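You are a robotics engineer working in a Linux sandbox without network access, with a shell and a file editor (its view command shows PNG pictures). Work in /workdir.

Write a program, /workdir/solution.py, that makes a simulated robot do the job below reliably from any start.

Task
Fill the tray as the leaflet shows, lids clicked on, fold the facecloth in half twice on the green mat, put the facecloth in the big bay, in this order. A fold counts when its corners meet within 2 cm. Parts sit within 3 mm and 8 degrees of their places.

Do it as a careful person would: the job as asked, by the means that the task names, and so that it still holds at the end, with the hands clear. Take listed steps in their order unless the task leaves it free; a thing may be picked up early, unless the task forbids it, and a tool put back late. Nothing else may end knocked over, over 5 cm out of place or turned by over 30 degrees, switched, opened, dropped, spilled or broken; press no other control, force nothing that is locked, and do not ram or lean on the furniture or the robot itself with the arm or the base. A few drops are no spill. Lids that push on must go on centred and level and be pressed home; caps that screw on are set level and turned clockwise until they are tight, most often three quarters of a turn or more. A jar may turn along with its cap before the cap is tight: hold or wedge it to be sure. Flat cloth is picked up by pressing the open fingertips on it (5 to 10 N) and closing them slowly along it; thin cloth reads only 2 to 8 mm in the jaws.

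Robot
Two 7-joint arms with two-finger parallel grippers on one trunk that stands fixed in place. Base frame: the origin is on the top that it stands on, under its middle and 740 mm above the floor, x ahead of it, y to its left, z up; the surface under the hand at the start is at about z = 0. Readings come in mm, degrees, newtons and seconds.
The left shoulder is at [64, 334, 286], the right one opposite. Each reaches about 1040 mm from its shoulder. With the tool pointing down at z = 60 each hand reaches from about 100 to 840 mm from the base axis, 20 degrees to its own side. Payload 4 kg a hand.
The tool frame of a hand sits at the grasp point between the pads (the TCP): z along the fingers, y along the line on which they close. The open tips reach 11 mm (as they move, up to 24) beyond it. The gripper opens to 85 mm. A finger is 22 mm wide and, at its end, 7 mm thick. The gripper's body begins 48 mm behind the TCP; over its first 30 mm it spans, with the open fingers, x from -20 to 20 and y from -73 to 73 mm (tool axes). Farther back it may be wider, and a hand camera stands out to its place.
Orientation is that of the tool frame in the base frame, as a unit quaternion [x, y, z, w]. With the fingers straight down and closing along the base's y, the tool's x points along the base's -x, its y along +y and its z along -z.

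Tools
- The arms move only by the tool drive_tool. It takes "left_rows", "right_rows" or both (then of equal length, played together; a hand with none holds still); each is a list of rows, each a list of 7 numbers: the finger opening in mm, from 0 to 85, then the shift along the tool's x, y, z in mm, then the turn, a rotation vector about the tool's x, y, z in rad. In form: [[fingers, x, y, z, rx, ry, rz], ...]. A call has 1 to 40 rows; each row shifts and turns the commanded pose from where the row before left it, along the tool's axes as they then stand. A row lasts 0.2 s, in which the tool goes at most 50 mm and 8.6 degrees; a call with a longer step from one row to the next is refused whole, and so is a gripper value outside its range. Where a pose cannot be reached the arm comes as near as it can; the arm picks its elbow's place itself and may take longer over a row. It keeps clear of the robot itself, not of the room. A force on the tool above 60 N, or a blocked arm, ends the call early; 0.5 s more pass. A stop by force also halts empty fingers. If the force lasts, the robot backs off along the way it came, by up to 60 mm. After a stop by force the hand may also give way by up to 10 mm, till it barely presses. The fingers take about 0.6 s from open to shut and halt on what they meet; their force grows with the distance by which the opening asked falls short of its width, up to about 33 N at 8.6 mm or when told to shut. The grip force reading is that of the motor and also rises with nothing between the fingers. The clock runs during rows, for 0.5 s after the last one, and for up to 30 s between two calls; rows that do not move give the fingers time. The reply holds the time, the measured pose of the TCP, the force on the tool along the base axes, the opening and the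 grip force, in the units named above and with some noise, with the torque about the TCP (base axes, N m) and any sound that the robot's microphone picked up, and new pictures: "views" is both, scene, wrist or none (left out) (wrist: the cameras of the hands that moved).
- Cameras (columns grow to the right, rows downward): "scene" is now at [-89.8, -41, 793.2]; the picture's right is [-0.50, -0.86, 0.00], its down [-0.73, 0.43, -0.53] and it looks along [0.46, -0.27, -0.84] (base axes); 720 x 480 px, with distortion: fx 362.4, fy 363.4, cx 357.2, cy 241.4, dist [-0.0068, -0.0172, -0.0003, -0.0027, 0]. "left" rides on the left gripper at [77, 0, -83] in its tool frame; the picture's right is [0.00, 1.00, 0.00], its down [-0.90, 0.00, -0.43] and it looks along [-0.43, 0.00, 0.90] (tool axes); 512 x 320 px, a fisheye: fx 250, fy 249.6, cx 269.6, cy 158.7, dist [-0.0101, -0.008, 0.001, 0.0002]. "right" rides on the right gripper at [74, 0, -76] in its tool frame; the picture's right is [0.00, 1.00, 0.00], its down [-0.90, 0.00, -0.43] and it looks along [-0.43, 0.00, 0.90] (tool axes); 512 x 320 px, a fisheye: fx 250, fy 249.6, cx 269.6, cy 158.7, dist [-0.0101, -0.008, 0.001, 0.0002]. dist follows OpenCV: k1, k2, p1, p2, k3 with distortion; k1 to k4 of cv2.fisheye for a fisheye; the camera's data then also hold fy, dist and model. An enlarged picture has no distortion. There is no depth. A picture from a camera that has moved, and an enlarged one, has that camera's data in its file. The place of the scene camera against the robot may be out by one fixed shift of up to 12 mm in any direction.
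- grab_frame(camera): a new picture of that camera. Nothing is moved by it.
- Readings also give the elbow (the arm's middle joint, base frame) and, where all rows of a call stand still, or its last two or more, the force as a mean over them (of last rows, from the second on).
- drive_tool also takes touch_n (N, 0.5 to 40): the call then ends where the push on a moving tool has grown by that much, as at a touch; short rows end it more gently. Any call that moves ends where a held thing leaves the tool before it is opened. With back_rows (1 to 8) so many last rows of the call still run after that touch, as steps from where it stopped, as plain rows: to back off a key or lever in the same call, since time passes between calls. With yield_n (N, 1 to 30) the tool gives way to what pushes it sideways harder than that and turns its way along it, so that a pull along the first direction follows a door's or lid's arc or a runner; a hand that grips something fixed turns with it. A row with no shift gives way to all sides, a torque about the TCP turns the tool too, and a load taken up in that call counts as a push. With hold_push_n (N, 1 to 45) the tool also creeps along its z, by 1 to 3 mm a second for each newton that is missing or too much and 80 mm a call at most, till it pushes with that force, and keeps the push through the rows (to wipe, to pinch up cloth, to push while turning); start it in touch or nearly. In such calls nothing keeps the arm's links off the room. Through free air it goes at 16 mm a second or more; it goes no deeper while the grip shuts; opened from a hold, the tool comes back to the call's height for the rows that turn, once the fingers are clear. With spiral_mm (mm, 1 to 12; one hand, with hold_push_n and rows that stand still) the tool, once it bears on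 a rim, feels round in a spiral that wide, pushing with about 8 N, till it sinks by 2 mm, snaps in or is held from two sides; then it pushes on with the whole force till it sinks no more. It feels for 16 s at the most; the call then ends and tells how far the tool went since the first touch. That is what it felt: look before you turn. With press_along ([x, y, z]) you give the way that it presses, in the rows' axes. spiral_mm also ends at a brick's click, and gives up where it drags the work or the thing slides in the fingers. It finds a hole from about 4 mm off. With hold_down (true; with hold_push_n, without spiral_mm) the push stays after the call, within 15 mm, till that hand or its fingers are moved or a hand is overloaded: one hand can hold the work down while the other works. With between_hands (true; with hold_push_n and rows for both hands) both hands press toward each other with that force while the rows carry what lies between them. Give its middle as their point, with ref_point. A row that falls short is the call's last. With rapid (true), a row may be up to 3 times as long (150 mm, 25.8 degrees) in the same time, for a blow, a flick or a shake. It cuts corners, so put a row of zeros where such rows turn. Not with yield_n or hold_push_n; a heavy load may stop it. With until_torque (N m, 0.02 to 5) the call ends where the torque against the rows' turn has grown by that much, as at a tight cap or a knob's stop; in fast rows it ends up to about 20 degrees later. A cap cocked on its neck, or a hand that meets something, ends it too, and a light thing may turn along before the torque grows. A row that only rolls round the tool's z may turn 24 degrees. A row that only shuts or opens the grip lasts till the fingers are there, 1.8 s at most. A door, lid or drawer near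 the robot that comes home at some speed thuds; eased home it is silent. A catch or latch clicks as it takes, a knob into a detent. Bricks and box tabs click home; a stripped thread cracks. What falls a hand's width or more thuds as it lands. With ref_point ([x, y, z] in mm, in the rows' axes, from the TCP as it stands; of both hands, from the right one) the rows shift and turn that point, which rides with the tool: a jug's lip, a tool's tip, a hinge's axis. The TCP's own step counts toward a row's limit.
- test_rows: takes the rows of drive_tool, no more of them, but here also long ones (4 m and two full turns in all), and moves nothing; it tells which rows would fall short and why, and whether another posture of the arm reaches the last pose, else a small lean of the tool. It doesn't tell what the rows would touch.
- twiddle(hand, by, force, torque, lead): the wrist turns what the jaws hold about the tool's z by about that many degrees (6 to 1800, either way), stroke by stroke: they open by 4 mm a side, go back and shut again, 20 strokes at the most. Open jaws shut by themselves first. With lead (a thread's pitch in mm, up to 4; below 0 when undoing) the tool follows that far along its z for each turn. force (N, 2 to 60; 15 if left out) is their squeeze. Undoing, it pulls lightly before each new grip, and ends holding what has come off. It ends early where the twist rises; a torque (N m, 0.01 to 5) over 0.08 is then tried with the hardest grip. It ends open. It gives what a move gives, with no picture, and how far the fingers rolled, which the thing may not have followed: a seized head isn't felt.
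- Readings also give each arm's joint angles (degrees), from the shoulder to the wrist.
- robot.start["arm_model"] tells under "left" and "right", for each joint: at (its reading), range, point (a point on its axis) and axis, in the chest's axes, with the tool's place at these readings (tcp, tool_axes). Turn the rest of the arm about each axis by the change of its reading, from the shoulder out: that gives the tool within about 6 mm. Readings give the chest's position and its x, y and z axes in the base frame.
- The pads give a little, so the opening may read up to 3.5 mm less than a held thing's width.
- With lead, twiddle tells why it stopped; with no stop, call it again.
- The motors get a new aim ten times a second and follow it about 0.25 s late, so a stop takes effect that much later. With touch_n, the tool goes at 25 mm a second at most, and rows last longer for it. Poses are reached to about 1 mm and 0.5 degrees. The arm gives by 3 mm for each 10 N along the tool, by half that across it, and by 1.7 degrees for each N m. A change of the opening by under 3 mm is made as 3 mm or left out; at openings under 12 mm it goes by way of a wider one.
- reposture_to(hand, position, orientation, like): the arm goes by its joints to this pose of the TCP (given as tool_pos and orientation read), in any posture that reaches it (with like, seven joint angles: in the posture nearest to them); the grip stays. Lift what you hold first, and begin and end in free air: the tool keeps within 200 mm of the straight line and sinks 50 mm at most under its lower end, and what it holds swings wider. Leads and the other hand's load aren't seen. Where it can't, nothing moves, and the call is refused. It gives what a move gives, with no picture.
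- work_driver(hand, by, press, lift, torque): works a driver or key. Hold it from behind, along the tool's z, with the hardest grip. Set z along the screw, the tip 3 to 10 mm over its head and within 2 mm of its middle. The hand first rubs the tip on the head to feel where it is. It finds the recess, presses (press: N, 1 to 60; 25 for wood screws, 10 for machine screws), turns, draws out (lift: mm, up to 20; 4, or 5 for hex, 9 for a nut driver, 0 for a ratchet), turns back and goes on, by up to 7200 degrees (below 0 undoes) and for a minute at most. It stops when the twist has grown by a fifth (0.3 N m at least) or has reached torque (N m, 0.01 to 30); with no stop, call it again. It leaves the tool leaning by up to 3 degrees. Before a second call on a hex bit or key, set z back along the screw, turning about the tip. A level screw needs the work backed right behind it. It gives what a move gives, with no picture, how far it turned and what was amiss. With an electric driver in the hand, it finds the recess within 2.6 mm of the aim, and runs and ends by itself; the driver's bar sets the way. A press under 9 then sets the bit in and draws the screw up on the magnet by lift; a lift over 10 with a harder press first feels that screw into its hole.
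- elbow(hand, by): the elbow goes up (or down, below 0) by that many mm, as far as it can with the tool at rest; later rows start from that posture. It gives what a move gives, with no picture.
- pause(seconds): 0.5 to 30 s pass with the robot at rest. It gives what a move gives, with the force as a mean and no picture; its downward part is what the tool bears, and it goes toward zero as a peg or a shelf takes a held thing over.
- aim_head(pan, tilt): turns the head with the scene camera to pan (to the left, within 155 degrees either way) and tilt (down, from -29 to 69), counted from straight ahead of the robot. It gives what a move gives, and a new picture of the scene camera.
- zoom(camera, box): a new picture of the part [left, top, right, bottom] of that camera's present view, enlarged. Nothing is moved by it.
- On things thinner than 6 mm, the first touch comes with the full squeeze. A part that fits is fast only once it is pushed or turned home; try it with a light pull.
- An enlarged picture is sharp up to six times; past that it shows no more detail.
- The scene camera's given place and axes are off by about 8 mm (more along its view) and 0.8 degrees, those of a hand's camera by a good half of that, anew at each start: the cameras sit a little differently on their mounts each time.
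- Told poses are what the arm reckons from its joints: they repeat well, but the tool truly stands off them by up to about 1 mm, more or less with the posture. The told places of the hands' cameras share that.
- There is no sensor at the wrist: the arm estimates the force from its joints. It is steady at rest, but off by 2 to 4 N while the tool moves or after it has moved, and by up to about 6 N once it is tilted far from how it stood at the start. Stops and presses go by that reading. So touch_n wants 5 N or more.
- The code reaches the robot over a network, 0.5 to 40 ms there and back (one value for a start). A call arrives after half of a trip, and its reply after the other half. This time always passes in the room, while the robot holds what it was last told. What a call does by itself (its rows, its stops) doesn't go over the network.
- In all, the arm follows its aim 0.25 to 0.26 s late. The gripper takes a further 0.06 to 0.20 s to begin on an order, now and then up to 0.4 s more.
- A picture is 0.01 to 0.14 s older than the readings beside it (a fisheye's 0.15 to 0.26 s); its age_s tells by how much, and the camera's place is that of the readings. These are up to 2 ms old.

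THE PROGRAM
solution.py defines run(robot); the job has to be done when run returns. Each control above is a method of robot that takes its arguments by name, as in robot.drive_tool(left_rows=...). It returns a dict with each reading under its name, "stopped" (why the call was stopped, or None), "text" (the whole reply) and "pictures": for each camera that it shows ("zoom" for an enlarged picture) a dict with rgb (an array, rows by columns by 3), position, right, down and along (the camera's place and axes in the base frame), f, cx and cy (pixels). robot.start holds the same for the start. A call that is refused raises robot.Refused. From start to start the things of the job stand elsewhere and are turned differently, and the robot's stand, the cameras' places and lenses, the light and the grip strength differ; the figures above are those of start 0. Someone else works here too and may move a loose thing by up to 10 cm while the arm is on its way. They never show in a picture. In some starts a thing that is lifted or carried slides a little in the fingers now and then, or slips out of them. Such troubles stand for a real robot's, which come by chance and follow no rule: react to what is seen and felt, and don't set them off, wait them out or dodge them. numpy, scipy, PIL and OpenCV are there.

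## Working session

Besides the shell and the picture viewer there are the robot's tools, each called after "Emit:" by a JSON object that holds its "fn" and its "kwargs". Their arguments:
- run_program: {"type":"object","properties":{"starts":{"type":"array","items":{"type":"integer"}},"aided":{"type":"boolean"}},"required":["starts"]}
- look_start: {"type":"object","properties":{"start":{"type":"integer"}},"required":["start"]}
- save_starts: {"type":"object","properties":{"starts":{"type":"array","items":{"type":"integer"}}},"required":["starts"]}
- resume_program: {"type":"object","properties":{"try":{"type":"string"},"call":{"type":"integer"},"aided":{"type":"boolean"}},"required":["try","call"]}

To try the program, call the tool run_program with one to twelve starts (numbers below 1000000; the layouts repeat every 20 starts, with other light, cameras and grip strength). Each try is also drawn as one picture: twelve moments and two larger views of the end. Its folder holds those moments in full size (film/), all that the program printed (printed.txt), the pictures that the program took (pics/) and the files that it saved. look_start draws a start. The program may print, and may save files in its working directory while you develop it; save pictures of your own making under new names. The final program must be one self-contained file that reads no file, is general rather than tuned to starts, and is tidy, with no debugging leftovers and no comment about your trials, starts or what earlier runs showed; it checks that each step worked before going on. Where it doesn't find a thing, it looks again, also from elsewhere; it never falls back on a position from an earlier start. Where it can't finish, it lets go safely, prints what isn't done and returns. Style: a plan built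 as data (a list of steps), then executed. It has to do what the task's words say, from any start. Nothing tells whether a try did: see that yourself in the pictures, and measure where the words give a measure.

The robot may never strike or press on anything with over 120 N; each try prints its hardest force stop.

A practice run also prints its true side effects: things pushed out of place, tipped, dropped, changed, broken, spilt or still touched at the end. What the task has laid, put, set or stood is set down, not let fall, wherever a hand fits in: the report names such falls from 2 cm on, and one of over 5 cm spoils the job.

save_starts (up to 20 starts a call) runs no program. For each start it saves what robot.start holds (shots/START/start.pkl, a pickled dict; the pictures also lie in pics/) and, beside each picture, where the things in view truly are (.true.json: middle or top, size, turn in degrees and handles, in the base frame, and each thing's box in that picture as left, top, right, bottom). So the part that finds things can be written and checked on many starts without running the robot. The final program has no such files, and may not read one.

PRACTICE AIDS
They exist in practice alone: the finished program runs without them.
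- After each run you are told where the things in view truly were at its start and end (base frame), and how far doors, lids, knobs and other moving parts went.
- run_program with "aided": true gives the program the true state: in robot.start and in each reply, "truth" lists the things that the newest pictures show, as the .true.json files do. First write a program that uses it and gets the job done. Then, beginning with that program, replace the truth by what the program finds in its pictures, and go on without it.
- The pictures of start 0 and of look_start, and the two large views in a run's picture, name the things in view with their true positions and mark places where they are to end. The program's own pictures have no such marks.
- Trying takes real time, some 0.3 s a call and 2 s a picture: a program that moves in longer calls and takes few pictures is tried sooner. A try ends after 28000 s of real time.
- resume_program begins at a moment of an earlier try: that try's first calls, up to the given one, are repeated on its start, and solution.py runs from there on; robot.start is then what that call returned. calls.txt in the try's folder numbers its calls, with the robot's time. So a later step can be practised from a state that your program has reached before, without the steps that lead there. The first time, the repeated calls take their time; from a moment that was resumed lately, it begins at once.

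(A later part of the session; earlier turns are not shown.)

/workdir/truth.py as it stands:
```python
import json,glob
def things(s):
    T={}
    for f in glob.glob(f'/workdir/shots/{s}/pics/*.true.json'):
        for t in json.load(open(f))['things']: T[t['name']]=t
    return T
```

```bash
cd /workdir; python3 -c "
from truth import *
TT=[things(s) for s in range(20)]
for n in sorted(set(sum([list(T) for T in TT],[]))):
    print(n)
    o=[]
    for s,T in enumerate(TT):
        if n not in T: o.append(f'{s}:none'); continue
        t=T[n]
        o.append(f\"{s}:{','.join(str(int(a)) for a in t.get('centre',t.get('top')))} {'x'.join(str(int(a)) for a in t.get('size',[]))} {t.get('yaw','')} {t.get('lies_open','')}\")
    print(' | '.join(o))
"; pip list 2>/dev/null; which gcc g++ cc; python3 -c "import cv2,scipy,numpy;print(cv2.__version__,scipy.__version__,numpy.__version__)"; python3 -c "help('modules')" 2>/dev/null | tail -90 | tr -s ' ' | tr '\n' ' '
```

```text
balm cap
0:526,-600,11 18x18x22 88.0  | 1:631,-651,11 18x18x22 28.0  | 2:490,-610,11 18x18x22 170.0  | 3:744,-649,11 18x18x22 90.0  | 4:523,-820,11 18x18x22 55.0  | 5:488,-675,11 18x18x22 -118.0  | 6:669,-691,11 18x18x22 -32.0  | 7:710,-637,11 18x18x22 44.0  | 8:634,-763,11 18x18x22 -47.0  | 9:528,-581,11 18x18x22 147.0  | 10:445,-739,11 18x18x22 137.0  | 11:453,-672,11 18x18x22 -173.0  | 12:593,-521,11 18x18x22 -121.0  | 13:520,-761,11 18x18x22 -77.0  | 14:468,-632,11 18x18x22 138.0  | 15:346,-711,11 18x18x22 -114.0  | 16:622,-471,11 18x18x22 -123.0  | 17:642,-706,11 18x18x22 52.0  | 18:553,-767,11 18x18x22 -104.0  | 19:599,-825,11 18x18x22 -86.0 
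balm stick
0:549,-762,26 17x17x52 20.0  | 1:566,-812,26 17x17x52 -52.0  | 2:707,-724,26 17x17x52 53.0  | 3:691,-681,26 17x17x52 130.0  | 4:685,-554,26 17x17x52 51.0  | 5:497,-842,26 17x17x52 -81.0  | 6:464,-788,26 17x17x52 148.0  | 7:611,-784,26 17x17x52 1.0  | 8:586,-488,26 17x17x52 -46.0  | 9:297,-676,26 17x17x52 -77.0  | 10:547,-715,26 17x17x52 109.0  | 11:498,-713,26 17x17x52 -139.0  | 12:430,-668,26 17x17x52 -74.0  | 13:497,-582,26 17x17x52 7.0  | 14:540,-769,26 17x17x52 32.0  | 15:496,-853,26 17x17x52 14.0  | 16:445,-710,26 17x17x52 110.0  | 17:618,-793,26 17x17x52 -28.0  | 18:519,-837,26 17x17x52 16.0  | 19:551,-813,26 17x17x52 57.0 
big bay
0:444,-440,8 198x192 -45.0  | 1:444,-440,8 198x192 -45.0  | 2:444,-440,8 198x192 -45.0  | 3:444,-440,8 198x192 -45.0  | 4:444,-440,8 198x192 -45.0  | 5:444,-440,8 198x192 -45.0  | 6:444,-440,8 198x192 -45.0  | 7:444,-440,8 198x192 -45.0  | 8:444,-440,8 198x192 -45.0  | 9:444,-440,8 198x192 -45.0  | 10:444,-440,8 198x192 -45.0  | 11:444,-440,8 198x192 -45.0  | 12:444,-440,8 198x192 -45.0  | 13:444,-440,8 198x192 -45.0  | 14:444,-440,8 198x192 -45.0  | 15:444,-440,8 198x192 -45.0  | 16:444,-440,8 198x192 -45.0  | 17:444,-440,8 198x192 -45.0  | 18:444,-440,8 198x192 -45.0  | 19:444,-440,8 198x192 -45.0 
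brush holder
0:626,-620,15 44x170x30 -45.0  | 1:694,-519,15 44x170x30 -48.0  | 2:613,-619,15 44x170x30 -42.0  | 3:none | 4:599,-648,15 44x170x30 -49.0  | 5:633,-605,15 44x170x30 -45.0  | 6:662,-581,15 44x170x30 -55.0  | 7:none | 8:none | 9:none | 10:none | 11:610,-631,15 44x170x30 -44.0  | 12:630,-589,15 44x170x30 -45.0  | 13:648,-624,15 44x170x30 -44.0  | 14:692,-558,15 44x170x30 -48.0  | 15:none | 16:none | 17:657,-619,15 44x170x30 -45.0  | 18:657,-585,15 44x170x30 -43.0  | 19:662,-589,15 44x170x30 -50.0 
facecloth
0:205,-238,22   0.24 | 1:143,-178,21   0.24 | 2:112,-214,21   0.24 | 3:186,-208,22   0.23 | 4:95,-212,22   0.23 | 5:156,-165,21   0.24 | 6:105,-163,22   0.24 | 7:148,-167,21   0.23 | 8:120,-155,22   0.22 | 9:137,-183,23   0.22 | 10:166,-189,22   0.23 | 11:113,-166,22   0.23 | 12:187,-161,23   0.24 | 13:117,-166,23   0.23 | 14:131,-173,23   0.24 | 15:183,-225,20   0.24 | 16:199,-187,22   0.24 | 17:127,-192,25   0.23 | 18:131,-196,23   0.21 | 19:117,-156,22   0.24
green mat
0:173,-251,0 380x360 -45.0  | 1:173,-251,0 380x360 -45.0  | 2:173,-251,0 380x360 -45.0  | 3:173,-251,0 380x360 -45.0  | 4:173,-251,0 380x360 -45.0  | 5:173,-251,0 380x360 -45.0  | 6:173,-251,0 380x360 -45.0  | 7:173,-251,0 380x360 -45.0  | 8:173,-251,0 380x360 -45.0  | 9:173,-251,0 380x360 -45.0  | 10:173,-251,0 380x360 -45.0  | 11:173,-251,0 380x360 -45.0  | 12:173,-251,0 380x360 -45.0  | 13:173,-251,0 380x360 -45.0  | 14:173,-251,0 380x360 -45.0  | 15:173,-251,0 380x360 -45.0  | 16:173,-251,0 380x360 -45.0  | 17:173,-251,0 380x360 -45.0  | 18:173,-251,0 380x360 -45.0  | 19:173,-251,0 380x360 -45.0 
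pocket comb
0:645,-601,25 90x4x34 45.0  | 1:714,-501,25 90x4x34 42.0  | 2:631,-599,25 90x4x34 48.0  | 3:627,-637,25 90x4x34 41.0  | 4:620,-631,25 90x4x34 41.0  | 5:652,-585,25 90x4x34 45.0  | 6:684,-565,25 90x4x34 35.0  | 7:629,-592,25 90x4x34 47.0  | 8:628,-621,25 90x4x34 48.0  | 9:652,-585,25 90x4x34 45.0  | 10:638,-608,25 90x4x34 42.0  | 11:629,-612,25 90x4x34 46.0  | 12:649,-570,25 90x4x34 45.0  | 13:667,-604,25 90x4x34 46.0  | 14:712,-540,25 90x4x34 42.0  | 15:676,-572,25 90x4x34 36.0  | 16:652,-585,25 90x4x34 45.0  | 17:676,-600,25 90x4x34 45.0  | 18:675,-565,25 90x4x34 47.0  | 19:683,-572,25 90x4x34 40.0 
soap bar
0:649,-738,12 67x39x23 161.0  | 1:476,-626,12 67x39x23 48.0  | 2:595,-874,12 67x39x23 -51.0  | 3:439,-735,12 67x39x23 168.0  | 4:477,-673,12 67x39x23 -144.0  | 5:794,-536,12 67x39x23 44.0  | 6:514,-621,12 67x39x23 45.0  | 7:526,-578,12 67x39x23 -110.0  | 8:770,-653,12 67x39x23 -124.0  | 9:690,-456,12 67x39x23 -48.0  | 10:468,-675,12 67x39x23 56.0  | 11:666,-720,12 67x39x23 -54.0  | 12:489,-608,12 67x39x23 -124.0  | 13:573,-604,12 67x39x23 -143.0  | 14:435,-701,12 67x39x23 -16.0  | 15:520,-774,12 67x39x23 -137.0  | 16:546,-563,12 67x39x23 131.0  | 17:502,-601,12 67x39x23 18.0  | 18:568,-541,12 67x39x23 154.0  | 19:514,-754,12 67x39x23 -24.0 
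soap case
0:451,-696,10 85x57x19 165.0  | 1:489,-744,10 85x57x19 -19.0  | 2:435,-702,10 85x57x19 -146.0  | 3:610,-789,10 85x57x19 -41.0  | 4:652,-790,10 85x57x19 -26.0  | 5:457,-745,10 85x57x19 107.0  | 6:432,-705,10 85x57x19 43.0  | 7:455,-725,10 85x57x19 30.0  | 8:448,-706,10 85x57x19 75.0  | 9:441,-678,10 85x57x19 62.0  | 10:775,-621,10 85x57x19 1.0  | 11:518,-607,10 85x57x19 -163.0  | 12:645,-754,10 85x57x19 18.0  | 13:467,-686,10 85x57x19 18.0  | 14:697,-695,10 85x57x19 -177.0  | 15:481,-649,10 85x57x19 41.0  | 16:554,-848,10 85x57x19 -148.0  | 17:490,-744,10 85x57x19 166.0  | 18:484,-693,10 85x57x19 36.0  | 19:428,-692,10 85x57x19 64.0 
soap case lid
0:627,-503,11 85x57x22 29.0  | 1:798,-573,11 85x57x22 29.0  | 2:552,-564,11 85x57x22 -145.0  | 3:579,-547,11 85x57x22 67.0  | 4:619,-510,11 85x57x22 46.0  | 5:571,-538,11 85x57x22 32.0  | 6:577,-521,11 85x57x22 41.0  | 7:656,-452,11 85x57x22 40.0  | 8:522,-589,11 85x57x22 42.0  | 9:728,-666,11 85x57x22 73.0  | 10:574,-526,11 85x57x22 41.0  | 11:609,-508,11 85x57x22 -146.0  | 12:704,-644,11 85x57x22 -33.0  | 13:627,-514,11 85x57x22 -105.0  | 14:617,-509,11 85x57x22 24.0  | 15:558,-549,11 85x57x22 49.0  | 16:730,-673,11 85x57x22 160.0  | 17:610,-537,11 85x57x22 54.0  | 18:694,-646,11 85x57x22 -136.0  | 19:709,-743,11 85x57x22 -45.0 
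toothbrush
0:582,-664,68 23x23x119 -45.0  | 1:648,-560,68 23x23x119 -48.0  | 2:572,-666,68 23x23x119 -42.0  | 3:559,-695,68 23x23x119 -49.0  | 4:552,-689,68 23x23x119 -49.0  | 5:589,-648,68 23x23x119 -45.0  | 6:612,-617,68 23x23x119 -55.0  | 7:569,-658,68 23x23x119 -43.0  | 8:568,-687,68 23x23x119 -42.0  | 9:589,-648,68 23x23x119 -45.0  | 10:571,-667,68 23x23x119 -48.0  | 11:567,-675,68 23x23x119 -44.0  | 12:586,-633,68 23x23x119 -45.0  | 13:605,-668,68 23x23x119 -44.0  | 14:647,-600,68 23x23x119 -48.0  | 15:604,-625,68 23x23x119 -54.0  | 16:589,-648,68 23x23x119 -45.0  | 17:612,-662,68 23x23x119 -45.0  | 18:615,-630,68 23x23x119 -43.0  | 19:615,-629,68 23x23x119 -50.0 
toothbrush cap
0:511,-811,32 24x24x64 -115.0  | 1:395,-692,32 24x24x64 159.0  | 2:698,-651,32 24x24x64 70.0  | 3:394,-682,32 24x24x64 125.0  | 4:697,-640,32 24x24x64 169.0  | 5:556,-789,32 24x24x64 -141.0  | 6:633,-446,32 24x24x64 127.0  | 7:513,-822,32 24x24x64 110.0  | 8:484,-800,32 24x24x64 72.0  | 9:556,-549,32 24x24x64 -74.0  | 10:585,-807,32 24x24x64 49.0  | 11:741,-641,32 24x24x64 -166.0  | 12:650,-449,32 24x24x64 142.0  | 13:541,-861,32 24x24x64 18.0  | 14:348,-729,32 24x24x64 111.0  | 15:617,-718,32 24x24x64 -36.0  | 16:588,-761,32 24x24x64 4.0  | 17:393,-728,32 24x24x64 -127.0  | 18:523,-625,32 24x24x64 -43.0  | 19:523,-608,32 24x24x64 72.0 
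toothpaste tube
0:745,-601,45 39x27x90 160.0  | 1:535,-660,45 39x27x90 161.0  | 2:609,-502,45 39x27x90 -21.0  | 3:720,-729,45 39x27x90 119.0  | 4:523,-575,45 39x27x90 -4.0  | 5:717,-668,45 39x27x90 119.0  | 6:746,-622,45 39x27x90 -48.0  | 7:596,-836,45 39x27x90 -50.0  | 8:617,-539,45 39x27x90 39.0  | 9:540,-842,45 39x27x90 11.0  | 10:505,-766,45 39x27x90 -54.0  | 11:471,-791,45 39x27x90 -8.0  | 12:542,-825,45 39x27x90 -63.0  | 13:609,-745,45 39x27x90 -151.0  | 14:620,-800,45 39x27x90 -151.0  | 15:742,-637,45 39x27x90 90.0  | 16:511,-666,45 39x27x90 -1.0  | 17:732,-698,45 39x27x90 -26.0  | 18:576,-716,45 39x27x90 -153.0  | 19:518,-876,45 39x27x90 163.0 
tray
0:400,-484,17 210x330x34 -45.0  | 1:400,-484,17 210x330x34 -45.0  | 2:400,-484,17 210x330x34 -45.0  | 3:400,-484,17 210x330x34 -45.0  | 4:400,-484,17 210x330x34 -45.0  | 5:400,-484,17 210x330x34 -45.0  | 6:400,-484,17 210x330x34 -45.0  | 7:400,-484,17 210x330x34 -45.0  | 8:400,-484,17 210x330x34 -45.0  | 9:400,-484,17 210x330x34 -45.0  | 10:400,-484,17 210x330x34 -45.0  | 11:400,-484,17 210x330x34 -45.0  | 12:400,-484,17 210x330x34 -45.0  | 13:400,-484,17 210x330x34 -45.0  | 14:400,-484,17 210x330x34 -45.0  | 15:400,-484,17 210x330x34 -45.0  | 16:none | 17:400,-484,17 210x330x34 -45.0  | 18:400,-484,17 210x330x34 -45.0  | 19:400,-484,17 210x330x34 -45.0 
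wash set leaflet
0:649,-260,133 420x193x265 -38.0  | 1:630,-140,133 420x193x265 -40.0  | 2:668,-296,133 420x193x265 -46.0  | 3:609,-259,133 420x193x265 -48.0  | 4:671,-256,133 420x193x265 -50.0  | 5:592,-166,133 420x193x265 -61.0  | 6:667,-278,133 420x193x265 -50.0  | 7:664,-208,133 420x193x265 -44.0  | 8:672,-297,133 420x193x265 -50.0  | 9:521,-166,133 420x193x265 -53.0  | 10:629,-214,133 420x193x265 -26.0  | 11:605,-188,133 420x193x265 -62.0  | 12:676,-239,133 420x193x265 -46.0  | 13:625,-194,133 420x193x265 -37.0  | 14:586,-222,133 420x193x265 -42.0  | 15:607,-143,133 420x193x265 -52.0  | 16:556,-137,133 420x193x265 -37.0  | 17:648,-215,133 420x193x265 -29.0  | 18:566,-174,133 420x193x265 -29.0  | 19:620,-208,133 420x193x265 -45.0 
4.12.0 1.16.1 2.3.5
 Please wait a moment while I gather a list of all available modules...  OpenGL _statistics fileinput rlcompleter PIL _string fnmatch robot_link __future__ _strptime fractions runpy __hello__ _struct fsspec sched __phello__ _suggestions ftplib scipy _abc _symtable functools secrets _aix_support _sysconfig gc select _android_support _sysconfigdata__linux_x86_64-linux-gnu genericpath selectors _apple_support _testbuffer getopt shelve _ast _testcapi getpass shlex _asyncio _testclinic gettext shutil _bisect _testclinic_limited glfw signal _blake2 _testexternalinspection glob site _bz2 _testimportmultiple graphlib smtplib _codecs _testinternalcapi grp socket _codecs_cn _testlimitedcapi gzip socketserver _codecs_hk _testmultiphase hashlib sqlite3 _codecs_iso2022 _testsinglephase heapq sre_compile _codecs_jp _thread hmac sre_constants _codecs_kr _threading_local html sre_parse _codecs_tw _tokenize http ssl _collections _tracemalloc idlelib stat _collections_abc _typing imaplib statistics _colorize _uuid importlib string _compat_pickle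 _warnings importlib_resources stringprep _compression _weakref inspect struct _contextvars _weakrefset io subprocess _csv _xxtestfuzz ipaddress symtable _ctypes _zoneinfo itertools sys _ctypes_test abc json sysconfig _curses absl keyword syslog _curses_panel antigravity linecache tabnanny _datetime argparse locale tarfile _dbm array logging tempfile _decimal ast lzma termios _elementtree asyncio mailbox test _functools atexit marshal textwrap _gdbm base64 math this _hashlib bdb mimetypes threading _heapq binascii mmap time _imp bisect modulefinder timeit _interpchannels builtins mujoco tkinter _interpqueues bz2 multiprocessing token _interpreters cProfile netrc tokenize _io calendar ntpath tomllib _ios_support cmath nturl2path trace _json cmd numbers traceback _locale code numpy tracemalloc _lsprof codecs opcode truth _lzma codeop operator tty _markupbase collections optparse turtle _md5 colorsys os turtledemo _multibytecodec compileall pathlib types _multiprocessing concurrent pdb typing _opcode configparser pickle typing_extensions _opcode_metadata contextlib pickletools unicodedata _operator contextvars pkgutil unittest _osx_support copy platform urllib _pickle copyreg plistlib uuid _posixshmem csv poplib venv _posixsubprocess ctypes posix warnings _py_abc curses posixpath wave _pydatetime cv2 pprint weakref _pydecimal dataclasses profile webbrowser _pyio datetime pstats wsgiref _pylong dbm pty xml _pyrepl decimal pwd xmlrpc _queue difflib py_compile xxlimited _random dis pyclbr xxlimited_35 _sha1 doctest pydoc xxsubtype _sha2 email pydoc_data zipapp _sha3 encodings pyexpat zipfile _signal ensurepip queue zipimport _sitebuiltins enum quopri zipp _socket errno random zlib _sqlite3 etils re zoneinfo _sre faulthandler readline  _ssl fcntl reprlib  _stat filecmp resource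   Enter any module name to get more help. Or, type "modules spam" to search for modules whose name or summary contain the string "spam".  which: no gcc in (/usr/local/sbin:/usr/local/bin:/usr/sbin:/usr/bin:/sbin:/bin)
which: no g++ in (/usr/local/sbin:/usr/local/bin:/usr/sbin:/usr/bin:/sbin:/bin)
which: no cc in (/usr/local/sbin:/usr/local/bin:/usr/sbin:/usr/bin:/sbin:/bin)
```

```bash
cd /workdir; mkdir -p src; cat > solution.py <<'E'
import numpy as np, cv2, os, time, pickle, sys
def run(robot):
    print(os.getcwd(), os.listdir('.'), os.path.exists('/workdir/truth.py'), os.cpu_count())
    t=time.time()
    r=robot.zoom(camera='scene',box=[140,0,440,190])
    print(time.time()-t, r['text'])
    for k,p in r['pictures'].items(): print(k,{a:(b if a!='rgb' else b.shape) for a,b in p.items()})
    for b in ([150,0,300,100],[290,0,440,100],[170,80,320,180],[290,60,440,160]):
        r=robot.zoom(camera='scene',box=b)
    r=robot.zoom(camera='scene',box=[270,260,440,400])
    r=robot.zoom(camera='right',box=[0,0,512,320])
    for k,p in r['pictures'].items(): print(k,{a:(b if a!='rgb' else b.shape) for a,b in p.items()})
    r=robot.zoom(camera='right',box=[170,60,370,260])
    for k,p in r['pictures'].items(): print(k,{a:(b if a!='rgb' else b.shape) for a,b in p.items()})
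    r=robot.zoom(camera='right',box=[270,160,370,220])
    for k,p in r['pictures'].items(): print(k,{a:(b if a!='rgb' else b.shape) for a,b in p.items()})
    t=time.time()
    r=robot.drive_tool(right_rows=[[85,-20,0,0,0,0,0]]*5)
    print(time.time()-t, r['text'], list(r))
    r=robot.test_rows(right_rows=[[85,-200,0,0,0,0,0]]*5)
    print(r)
    r=robot.grab_frame(camera='right'); print(r['text'])
E
```

```text
(no output)
```

Emit:
{"fn": "run_program", "kwargs": {"starts": [8], "aided": true}}

```text
start 8: the program ran to its end; ended at 2 s after 12 calls; force stops 0; side effects: none; picture: runs/002_start8/film.png
truly, at the start (base frame, mm): soap case middle [448.0, -706.0, 10.0], turned 75.0 degrees; soap bar middle [770.0, -653.0, 12.0], turned -124.0 degrees; pocket comb middle [628.0, -621.0, 25.0], turned 48.0 degrees; toothbrush middle [568.0, -687.0, 68.0], turned -42.0 degrees; toothpaste tube middle [617.0, -539.0, 45.0], turned 39.0 degrees; balm stick middle [586.0, -488.0, 26.0], turned -46.0 degrees; soap case lid middle [522.0, -589.0, 11.0], turned 42.0 degrees; toothbrush cap middle [484.0, -800.0, 32.0], turned 72.0 degrees; balm cap middle [634.0, -763.0, 11.0], turned -47.0 degrees; facecloth middle [120.0, -155.0, 22.0], its own corners [[130.0, -78.0, 17.0], [157.0, -161.0, 2.0], [191.0, -126.0, 20.0], [-16.0, -191.0, 5.0]], 22% lying open; green mat top [173.0, -251.0, 0.0], turned -45.0 degrees; big bay top [444.0, -440.0, 8.0], turned -45.0 degrees; wash set leaflet middle [672.0, -297.0, 133.0], turned -50.0 degrees; tray middle [400.0, -484.0, 17.0], turned -45.0 degrees
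truly, at the end (base frame, mm): soap case middle [448.0, -706.0, 10.0], turned 75.0 degrees; soap bar middle [770.0, -653.0, 12.0], turned -124.0 degrees; pocket comb middle [628.0, -621.0, 25.0], turned 48.0 degrees; toothbrush middle [568.0, -687.0, 68.0], turned -42.0 degrees; toothpaste tube middle [617.0, -539.0, 45.0], turned 39.0 degrees; balm stick middle [586.0, -488.0, 26.0], turned -46.0 degrees; soap case lid middle [522.0, -589.0, 11.0], turned 42.0 degrees; toothbrush cap middle [484.0, -800.0, 32.0], turned 72.0 degrees; balm cap middle [634.0, -763.0, 11.0], turned -47.0 degrees; facecloth middle [120.0, -155.0, 22.0], its own corners [[130.0, -78.0, 17.0], [157.0, -161.0, 2.0], [191.0, -126.0, 20.0], [-16.0, -191.0, 5.0]], 22% lying open; green mat top [173.0, -251.0, 0.0], turned -45.0 degrees; big bay top [444.0, -440.0, 8.0], turned -45.0 degrees; wash set leaflet middle [672.0, -297.0, 133.0], turned -50.0 degrees; tray middle [400.0, -484.0, 17.0], turned -45.0 degrees; brush holder middle [610.0, -641.0, 15.0], turned -42.0 degrees
, 3, 4, 5 (row 2: joint 4 at its end (1 is at the shoulder); short by 152.0 mm and 0.0 degrees; no clear posture reaches the last pose from here)', 'right hand would fall short': 'row 2, 3, 4, 5 (row 2: joint 4 at its end (1 is at the shoulder); short by 152.0 mm and 0.0 degrees; no clear posture reaches the last pose from here)', 'truth': [{'name': 'soap case', 'centre': [448.0, -706.0, 10.0], 'size': [85.0, 57.0, 19.0], 'yaw': 75.0, 'tilt': 0, 'foot_top_z': [0.0, 19.0]}, {'name': 'soap bar', 'centre': [770.0, -653.0, 12.0], 'size': [67.0, 39.0, 23.0], 'yaw': -124.0, 'tilt': 0, 'foot_top_z': [0.0, 23.0]}, {'name': 'pocket comb', 'centre': [628.0, -621.0, 25.0], 'size': [90.0, 4.0, 34.0], 'yaw': 48.0, 'tilt': 0, 'foot_top_z':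 [8.0, 42.0]}, {'name': 'toothbrush', 'centre': [568.0, -687.0, 68.0], 'size': [23.0, 23.0, 119.0], 'yaw': -42.0, 'tilt': 0, 'foot_top_z': [8.0, 127.0]}, {'name': 'toothpaste tube', 'centre': [617.0, -539.0, 45.0], 'size': [39.0, 27.0, 90.0], 'yaw': 39.0, 'tilt': 0, 'foot_top_z': [0.0, 90.0]}, {'name': 'balm stick', 'centre': [586.0, -488.0, 26.0], 'size': [17.0, 17.0, 52.0], 'yaw': -46.0, 'tilt': 0, 'foot_top_z': [0.0, 52.0]}, {'name': 'soap case lid', 'centre': [522.0, -589.0, 11.0], 'size': [85.0, 57.0, 22.0], 'yaw': 42.0, 'tilt': 0, 'foot_top_z': [0.0, 22.0]}, {'name': 'toothbrush cap', 'centre': [484.0, -800.0, 32.0], 'size': [24.0, 24.0, 64.0], 'yaw': 72.0, 'tilt': 0, 'foot_top_z': [0.0, 64.0]}, {'name': 'balm cap', 'centre': [634.0, -763.0, 11.0], 'size': [18.0, 18.0, 22.0], 'yaw': -47.0, 'tilt': 0, 'foot_top_z': [0.0, 22.0]}, {'name': 'facecloth', 'centre': [120.0, -155.0, 22.0], 'corners': [[-16.0, -191.0, 5.0], [201.0, -227.0, 9.0], [191.0, -126.0, 20.0], [80.0, -80.0, 24.0]], 'top_z': 56.0, 'own_corners': [[130.0, -78.0, 17.0], [157.0, -161.0, 2.0], [191.0, -126.0, 20.0], [-16.0, -191.0, 5.0]], 'lies_open': 0.22}, {'name': 'green mat', 'top': [173.0, -251.0, 0.0], 'size': [380.0, 360.0], 'yaw': -45.0}, {'name': 'big bay', 'top': [444.0, -440.0, 8.0], 'size': [198.0, 192.0], 'yaw': -45.0}, {'name': 'wash set leaflet', 'centre': [672.0, -297.0, 133.0], 'size': [420.0, 193.0, 265.0], 'yaw': -50.0, 'tilt': 0, 'foot_top_z': [0.0, 265.0]}, {'name': 'tray', 'centre': [400.0, -484.0, 17.0], 'size': [210.0, 330.0, 34.0], 'yaw': -45.0, 'tilt': 0, 'foot_top_z': [0.0, 34.0]}, {'name': 'brush holder', 'centre': [610.0, -641.0, 15.0], 'size': [44.0, 170.0, 30.0], 'yaw': -42.0, 'tilt': 0, 'foot_top_z': [0.0, 30.0]}], 'pictures': {}}
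taken
```

```bash
cd /workdir; ls -R runs | head -70 | tr '\n' ' '; cut -c1-700 runs/002_start8/printed.txt; cat runs/002_start8/calls.txt | cut -c1-200
```

```text
runs: 002_start8  runs/002_start8: calls.txt film film.png pics printed.txt solution.py  runs/002_start8/film: 00_0s.png 01_0s.png 02_0s.png 03_0s.png 04_0s.png 05_0s.png 06_2s.png 07_2s.png 08_2s.png 09_2s.png 10_2s.png 11_2s.png  runs/002_start8/pics: 000_left.json 000_left.png 000_right.json 000_right.png 000_scene.json 000_scene.png 001_zoom.json 001_zoom.png 002_zoom.json 002_zoom.png 003_zoom.json 003_zoom.png 004_zoom.json 004_zoom.png 005_zoom.json 005_zoom.png 006_zoom.json 006_zoom.png 007_zoom.json 007_zoom.png 008_zoom.json 008_zoom.png 009_zoom.json 009_zoom.png 012_right.json 012_right.png /workdir/runs/002_start8 ['.link', 'solution.py', 'printed.txt', 'pics'] True 2
1.4501183032989502 2.40 times; it has an f, cx and cy of its own
zoom {'position': array([ 243.5, -616.7, 1091.1]), 'right': array([ 0.4575, -0.8892,  0.    ]), 'down': array([-0.8605, -0.4428, -0.2518]), 'along': array([ 0.2239,  0.1152, -0.9678]), 'f': 1545.9, 'cx': 520.2, 'cy': 590.7, 'age_s': 0.033, 'rgb': (482, 720, 3)}
zoom {'position': array([ 130.9, -780.8,  367.4]), 'right': array([-0.0012,  1.    , -0.0013]), 'down': array([0.9022, 0.0016, 0.4312]), 'along': array([ 4.312e-01, -8.000e-04, -9.022e-01]), 'f': 119.4, 'cx': 255.8, 'cy': 255.8, 'age_s': 0.218, 'rgb': (512, 512, 3)}
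zoom {'position': array([ 130.9, -780.8,  367.4]), 'right': array([-0.0012,  1.    , -0.0013]), 'down': array([0.9022, 0.0016, 0.4312]), 'along': array([ 4.312e-01, -8.000e-04, -9.022e-01]), 'f': 565.7, 'cx': 254.6, 'cy': 252.1, 'age_s': 0.238, 'rgb': (512, 512, 3)}
zoom {'position': array([ 130.9, -780.8,  367.4]), 'right': array([-0.0012,  1.    , -0.0014]), 'down': array([0.9023, 0.0016, 0.4312]), 'along': array([ 4.312e-01, -8.000e-04, -9.023e-01]), 'f': 1180.6, 'cx': -2.1, 'cy': 95.4, 'age_s': 0.235, 'rgb': (512, 512, 3)}
1.4691169261932373 t: 1.7
left_tool_pos: [452.1, -83.1, 281.7]
left_orientation: [0.0, 1.0, 0.0, 0.0]
left_ft_force: [0.1, -0.1, 0.0]
left_torque: [0.04, 0.05, 0.04]
left_width: 85.3
left_finger_force: 0.0
left_joint angles: [47.5, 37.5, 2.5, 57.7, -1.5, 84.9, 134.6]
left_elbow: [237.0, 145.0, 620.2]
right_tool_pos: [306.5, -781.6, 283.2]
right_orientation: [0.0, 1.0, 0.0, -0.001]
right_ft_force: [-1.1, 1.0, -0.6]
right_torque: [0.07, -0.14, -0.25]
right_width: 85.3
right_finger_force: 0.0
right_joint angles: [-51.9, 29.5, 16.5, 72.2, -8.0, 79.5, -112.2]
right_elbow: [184.1, -498.0, 650.9]
right joints allow a turn about the tool's z of: [70.0, -330.0]
chest position: [0.1, -0.0, 285.9]
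chest axes: [[1.0, 0.0, 0.0], [0.0, 1.0, 0.0], [0.0, 0.0, 1.0]] ['stopped', 'text', 't', 'left_tool_pos', 'left_orientation', 'left_ft_force', 'left_torque', 'left_width', 'left_finger_force', 'left_joint angles', 'left_elbow', 'right_tool_pos', 'right_orientation', 'right_ft_force', 'right_torque', 'right_width', 'right_finger_force', 'right_joint angles', 'right_elbow', "right joints allow a turn about the tool's z of", 'chest position', 'chest axes', 'truth', 'pictures']
{'stopped': None, 'text': 'right hand would fall short: row 2, 3, 4, 5 (row 2: joint 4 at its end (1 is at the shoulder); short by 152.0 mm and 0.0 degrees; no clear posture reaches the last pose from here)', 'right hand would fall short': 'row 2, 3, 4, 5 (row 2: joint 4 at its end (1 is at the shoulder); short by 152.0 mm and 0.0 degrees; no clear posture reaches the last pose from here)', 'truth': [{'name': 'soap case', 'centre': [448.0, -706.0, 10.0], 'size': [85.0, 57.0, 19.0], 'yaw': 75.0, 'tilt': 0, 'foot_top_z': [0.0, 19.0]}, {'name': 'soap bar', 'centre': [770.0, -653.0, 12.0], 'size': [67.0, 39.0, 23.0], 'yaw': -124.0, 'tilt': 0, 'foot_top_z': [0.0, 23.0]}, {'name': 'pocket comb', '
taken
1 0.0 s zoom
2 0.1 s zoom
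3 0.1 s zoom
4 0.1 s zoom
5 0.1 s zoom
6 0.1 s zoom
7 0.2 s zoom
8 0.2 s zoom
9 0.2 s zoom
10 1.7 s drive_tool
11 1.8 s test_rows
12 1.8 s grab_frame
```

```bash
cd /workdir; cat > mont.py <<'E'
import sys,cv2,numpy as np
def mont(files,out,cols=3,w=None,label=True):
    ims=[cv2.imread(f) if isinstance(f,str) else f for f in files]
    if w: ims=[cv2.resize(i,(w,int(i.shape[0]*w/i.shape[1])),interpolation=cv2.INTER_AREA) for i in ims]
    H=max(i.shape[0] for i in ims);W=max(i.shape[1] for i in ims)
    cols=min(cols,len(ims))
    rows=(len(ims)+cols-1)//cols
    M=np.zeros((rows*H,cols*W,3),np.uint8)
    for k,i in enumerate(ims):
        i=i.copy()
        if label and isinstance(files[k],str): cv2.putText(i,files[k].split('/')[-1][:-4],(3,14),0,0.5,(0,255,255),1)
        M[k//cols*H:k//cols*H+i.shape[0],k%cols*W:k%cols*W+i.shape[1]]=i
    cv2.imwrite(out,M)
if __name__=='__main__':
    mont(sys.argv[3:],'/workdir/v/m.png',int(sys.argv[1]),int(sys.argv[2]))
E
python3 mont.py 2 0 runs/002_start8/pics/00[2-6]_zoom.png runs/002_start8/pics/008_zoom.png
```

```text
(no output)
```

View /workdir/v/m.png

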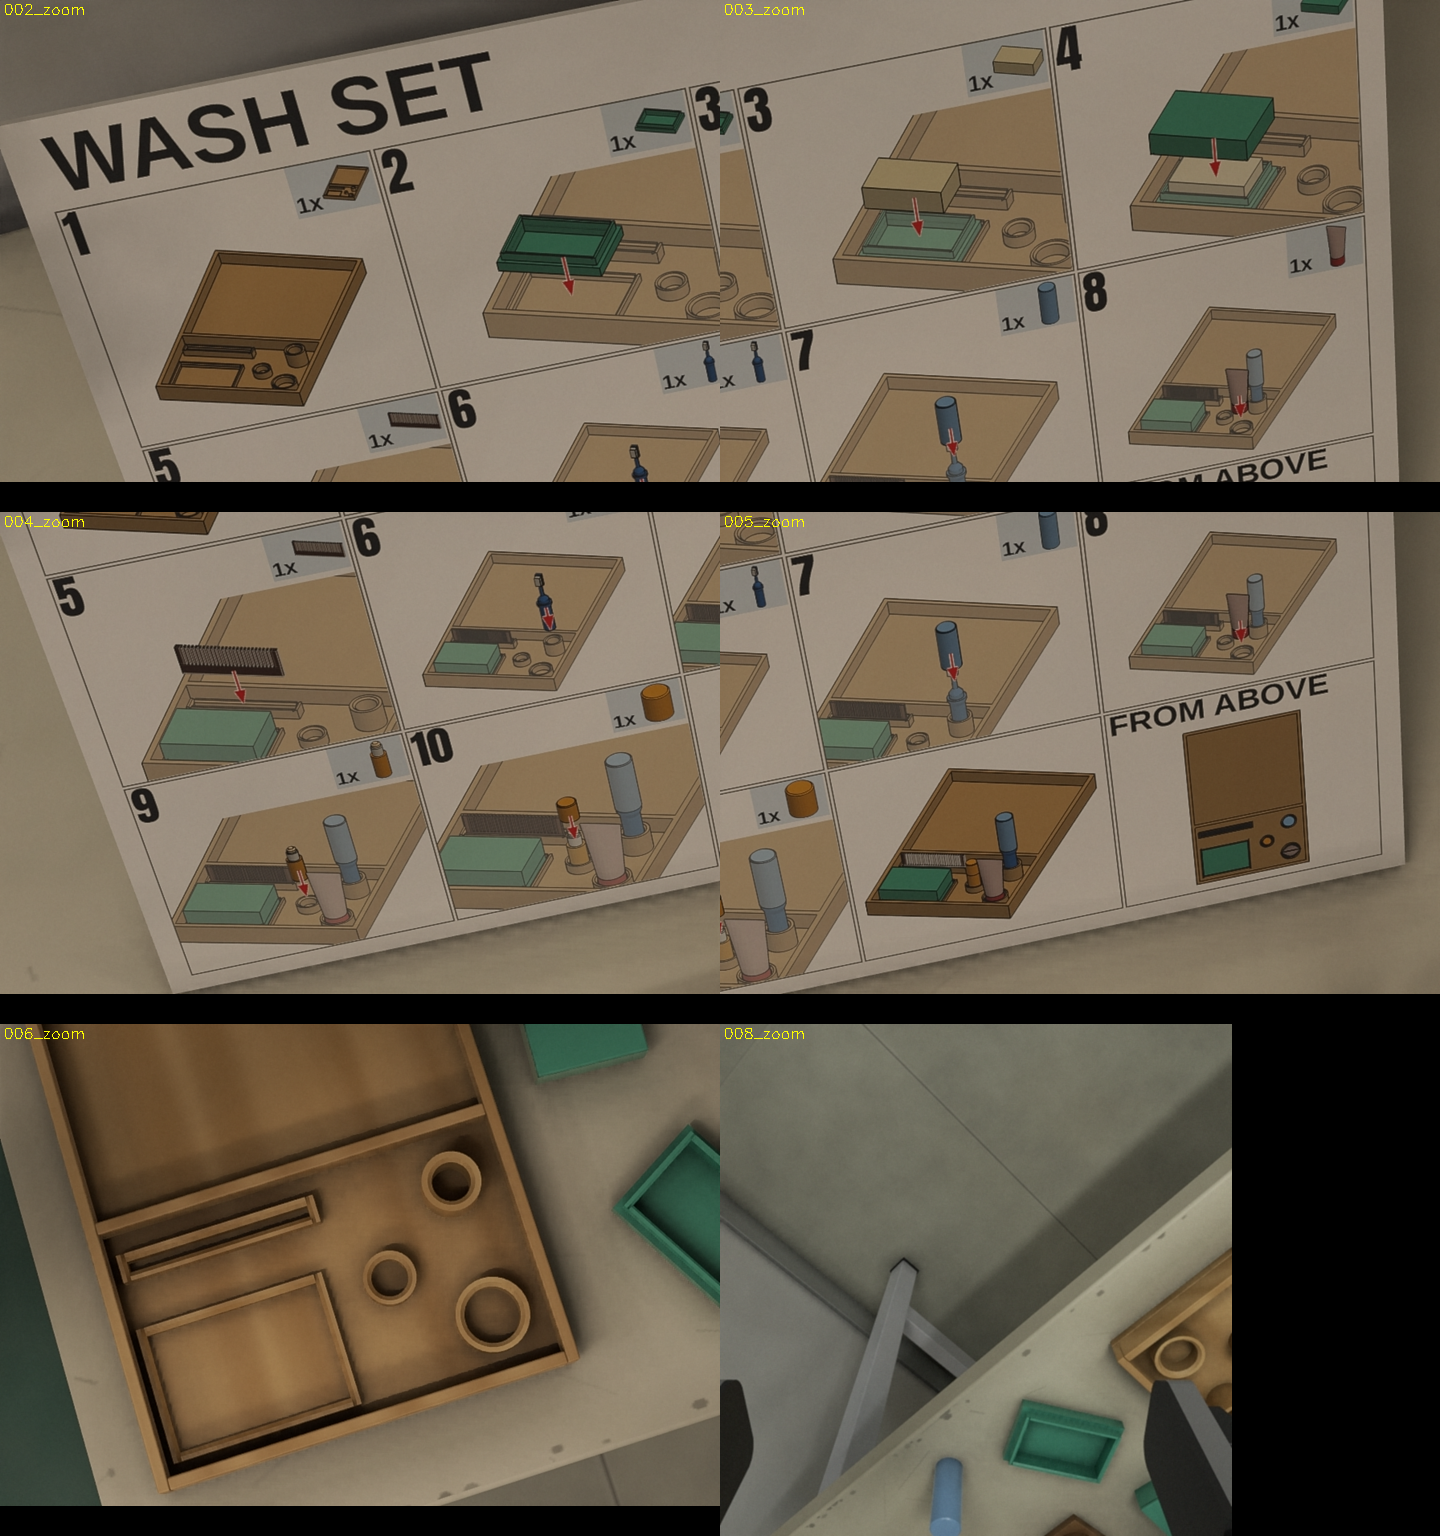

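```bash
cd /workdir
cat > src/a_base.py <<'E'
"""Packs a wash set: fills the tray, folds the facecloth twice and lays it in the big bay."""
import itertools
from dataclasses import dataclass

import cv2
import numpy as np
from scipy import ndimage, optimize
from scipy.spatial.transform import Rotation

UP = np.array([0.0, 0.0, 1.0])


class StepFailed(Exception):
    """A step could not be done, or its check did not pass."""


# ---------------------------------------------------------------- geometry

def unit(v):
    v = np.asarray(v, float)
    return v / np.maximum(np.linalg.norm(v, axis=-1, keepdims=True), 1e-9)


def norm(v):
    return float(np.linalg.norm(v))


def wrap(angle, period=360.0):
    return (angle + period / 2) % period - period / 2


def heading(v):
    return float(np.degrees(np.arctan2(v[1], v[0])))


def toward(angle):
    return np.array([np.cos(np.radians(angle)), np.sin(np.radians(angle)), 0.0])


def at_height(p, z):
    return np.array([p[0], p[1], z], float)


def turn(vector):
    return Rotation.from_rotvec(vector).as_matrix()


def turn_z(angle):
    return turn(UP * np.radians(angle))


def turn_between(a, b):
    """The rotation vector, in the axes of a, that takes the axes a to the axes b."""
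    return Rotation.from_matrix(a.T @ b).as_rotvec()


def hand_axes(facing, lean=0.0, lean_to=0.0):
    """Fingers down with the camera toward `facing`; the wrist then leans by `lean` toward `lean_to`."""
    x = toward(facing)
    down = np.column_stack([x, np.cross(-UP, x), -UP])
    return turn(toward(lean_to + 90) * np.radians(lean)) @ down
E
cat > dev0.py <<'E'
import pickle,time
class D:
    def __init__(s,robot):
        s.r=robot; s.last=dict(robot.start); s.shots=[]
    def call(s,name,**k):
        t=time.time()
        r=getattr(s.r,name)(**k); s.last.update(r); s.dt=time.time()-t
        if r['stopped']: print('STOP',name,r['stopped'])
        return r
    def pose(s,h): return np.array(s.last[h+'_tool_pos']),Rotation.from_quat(s.last[h+'_orientation']).as_matrix()
    def rows(s,h,p,R,w,step=45,n=None,ang=8):
        p0,R0=s.pose(h); p=np.array(p,float)
        if R is None: R=R0
        rv=turn_between(R0,R)
        n=n or int(np.ceil(max(norm(p-p0)/step,np.degrees(norm(rv))/ang,1)))
        return [[w,*((R0@turn(rv*i/n)).T@(p-p0)/n),*(rv/n)] for i in range(n)]
    def go(s,h,p,R=None,w=85,step=45,**k):
        rows=s.rows(h,p,R,w,step)
        for i in range(0,len(rows),40):
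            r=s.call('drive_tool',**{h+'_rows':[[float(x) for x in q] for q in rows[i:i+40]]},**k)
        return r
    def go2(s,l,r,step=45,**k):
        n=max(len(s.rows('left',*l,step)),len(s.rows('right',*r,step)))
        a=s.rows('left',*l,n=n);b=s.rows('right',*r,n=n)
        for i in range(0,n,40):
            x=s.call('drive_tool',left_rows=np.array(a[i:i+40]).tolist(),right_rows=np.array(b[i:i+40]).tolist(),**k)
        return x
    def shot(s,h,box=None,tag=''):
        r=s.call('zoom',camera=h,box=box) if box else s.call('grab_frame',camera=h)
        p=dict(list(r['pictures'].values())[0]); p['hand']=h;p['tag']=tag
        if h!='scene': p['tool']=s.pose(h); p['width']=s.last[h+'_width']; p['q']=s.last[h+'_joint angles']
        p['truth']=r.get('truth'); s.shots.append(p); return p
    def save(s): pickle.dump(s.shots,open('shots.pkl','wb'))
    def truth(s,n):
        for t in s.last.get('truth',[]):
            if t['name']==n: return t
E
mkdir -p dev; cat > dev/e1.py <<'E'
def run(robot):
    d=D(robot); t0=time.time()
    c=np.array([343,-543,0.])
    d.shot('right',[120,170,420,320],'fingers')
    for f,z in ((90,260),(20,150),(-45,150),(-135,150)):
        R=hand_axes(f)
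        r=d.go('right',c+UP*z-toward(f)*5,R); print(d.dt,r['t'],d.pose('right')[0]-(c+UP*z-toward(f)*5),np.degrees(turn_between(R,d.pose('right')[1])),r['right_joint angles'])
        d.shot('right',[170,20,370,220],'tray')
    d.go('right',[520,-600,260],hand_axes(-45))
    d.shot('right',None)
    d.shot('right',[130,0,410,280])
    d.go('right',[640,-680,260],hand_axes(-45))
    d.shot('right',None)
    d.shot('right',[130,0,410,280])
    for w in (85,50,20,0):
        d.go('right',[640,-680,260],hand_axes(-45),w=w); 
        d.shot('right',[150,120,390,320],'fingers')
    cl=np.array(robot.start['truth'][[t['name'] for t in robot.start['truth']].index('facecloth')]['centre'])
    d.go('left',[330,-20,350],hand_axes(270))
    r=d.go('left',at_height(cl+[20,0,0],250),hand_axes(-45)); print(r['text'])
    d.shot('left',None)
    d.shot('left',[150,0,390,240])
    d.save(); print(time.time()-t0,d.last['t'])
E
cat src/a_base.py dev0.py dev/e1.py > solution.py
```

```text
(no output)
```

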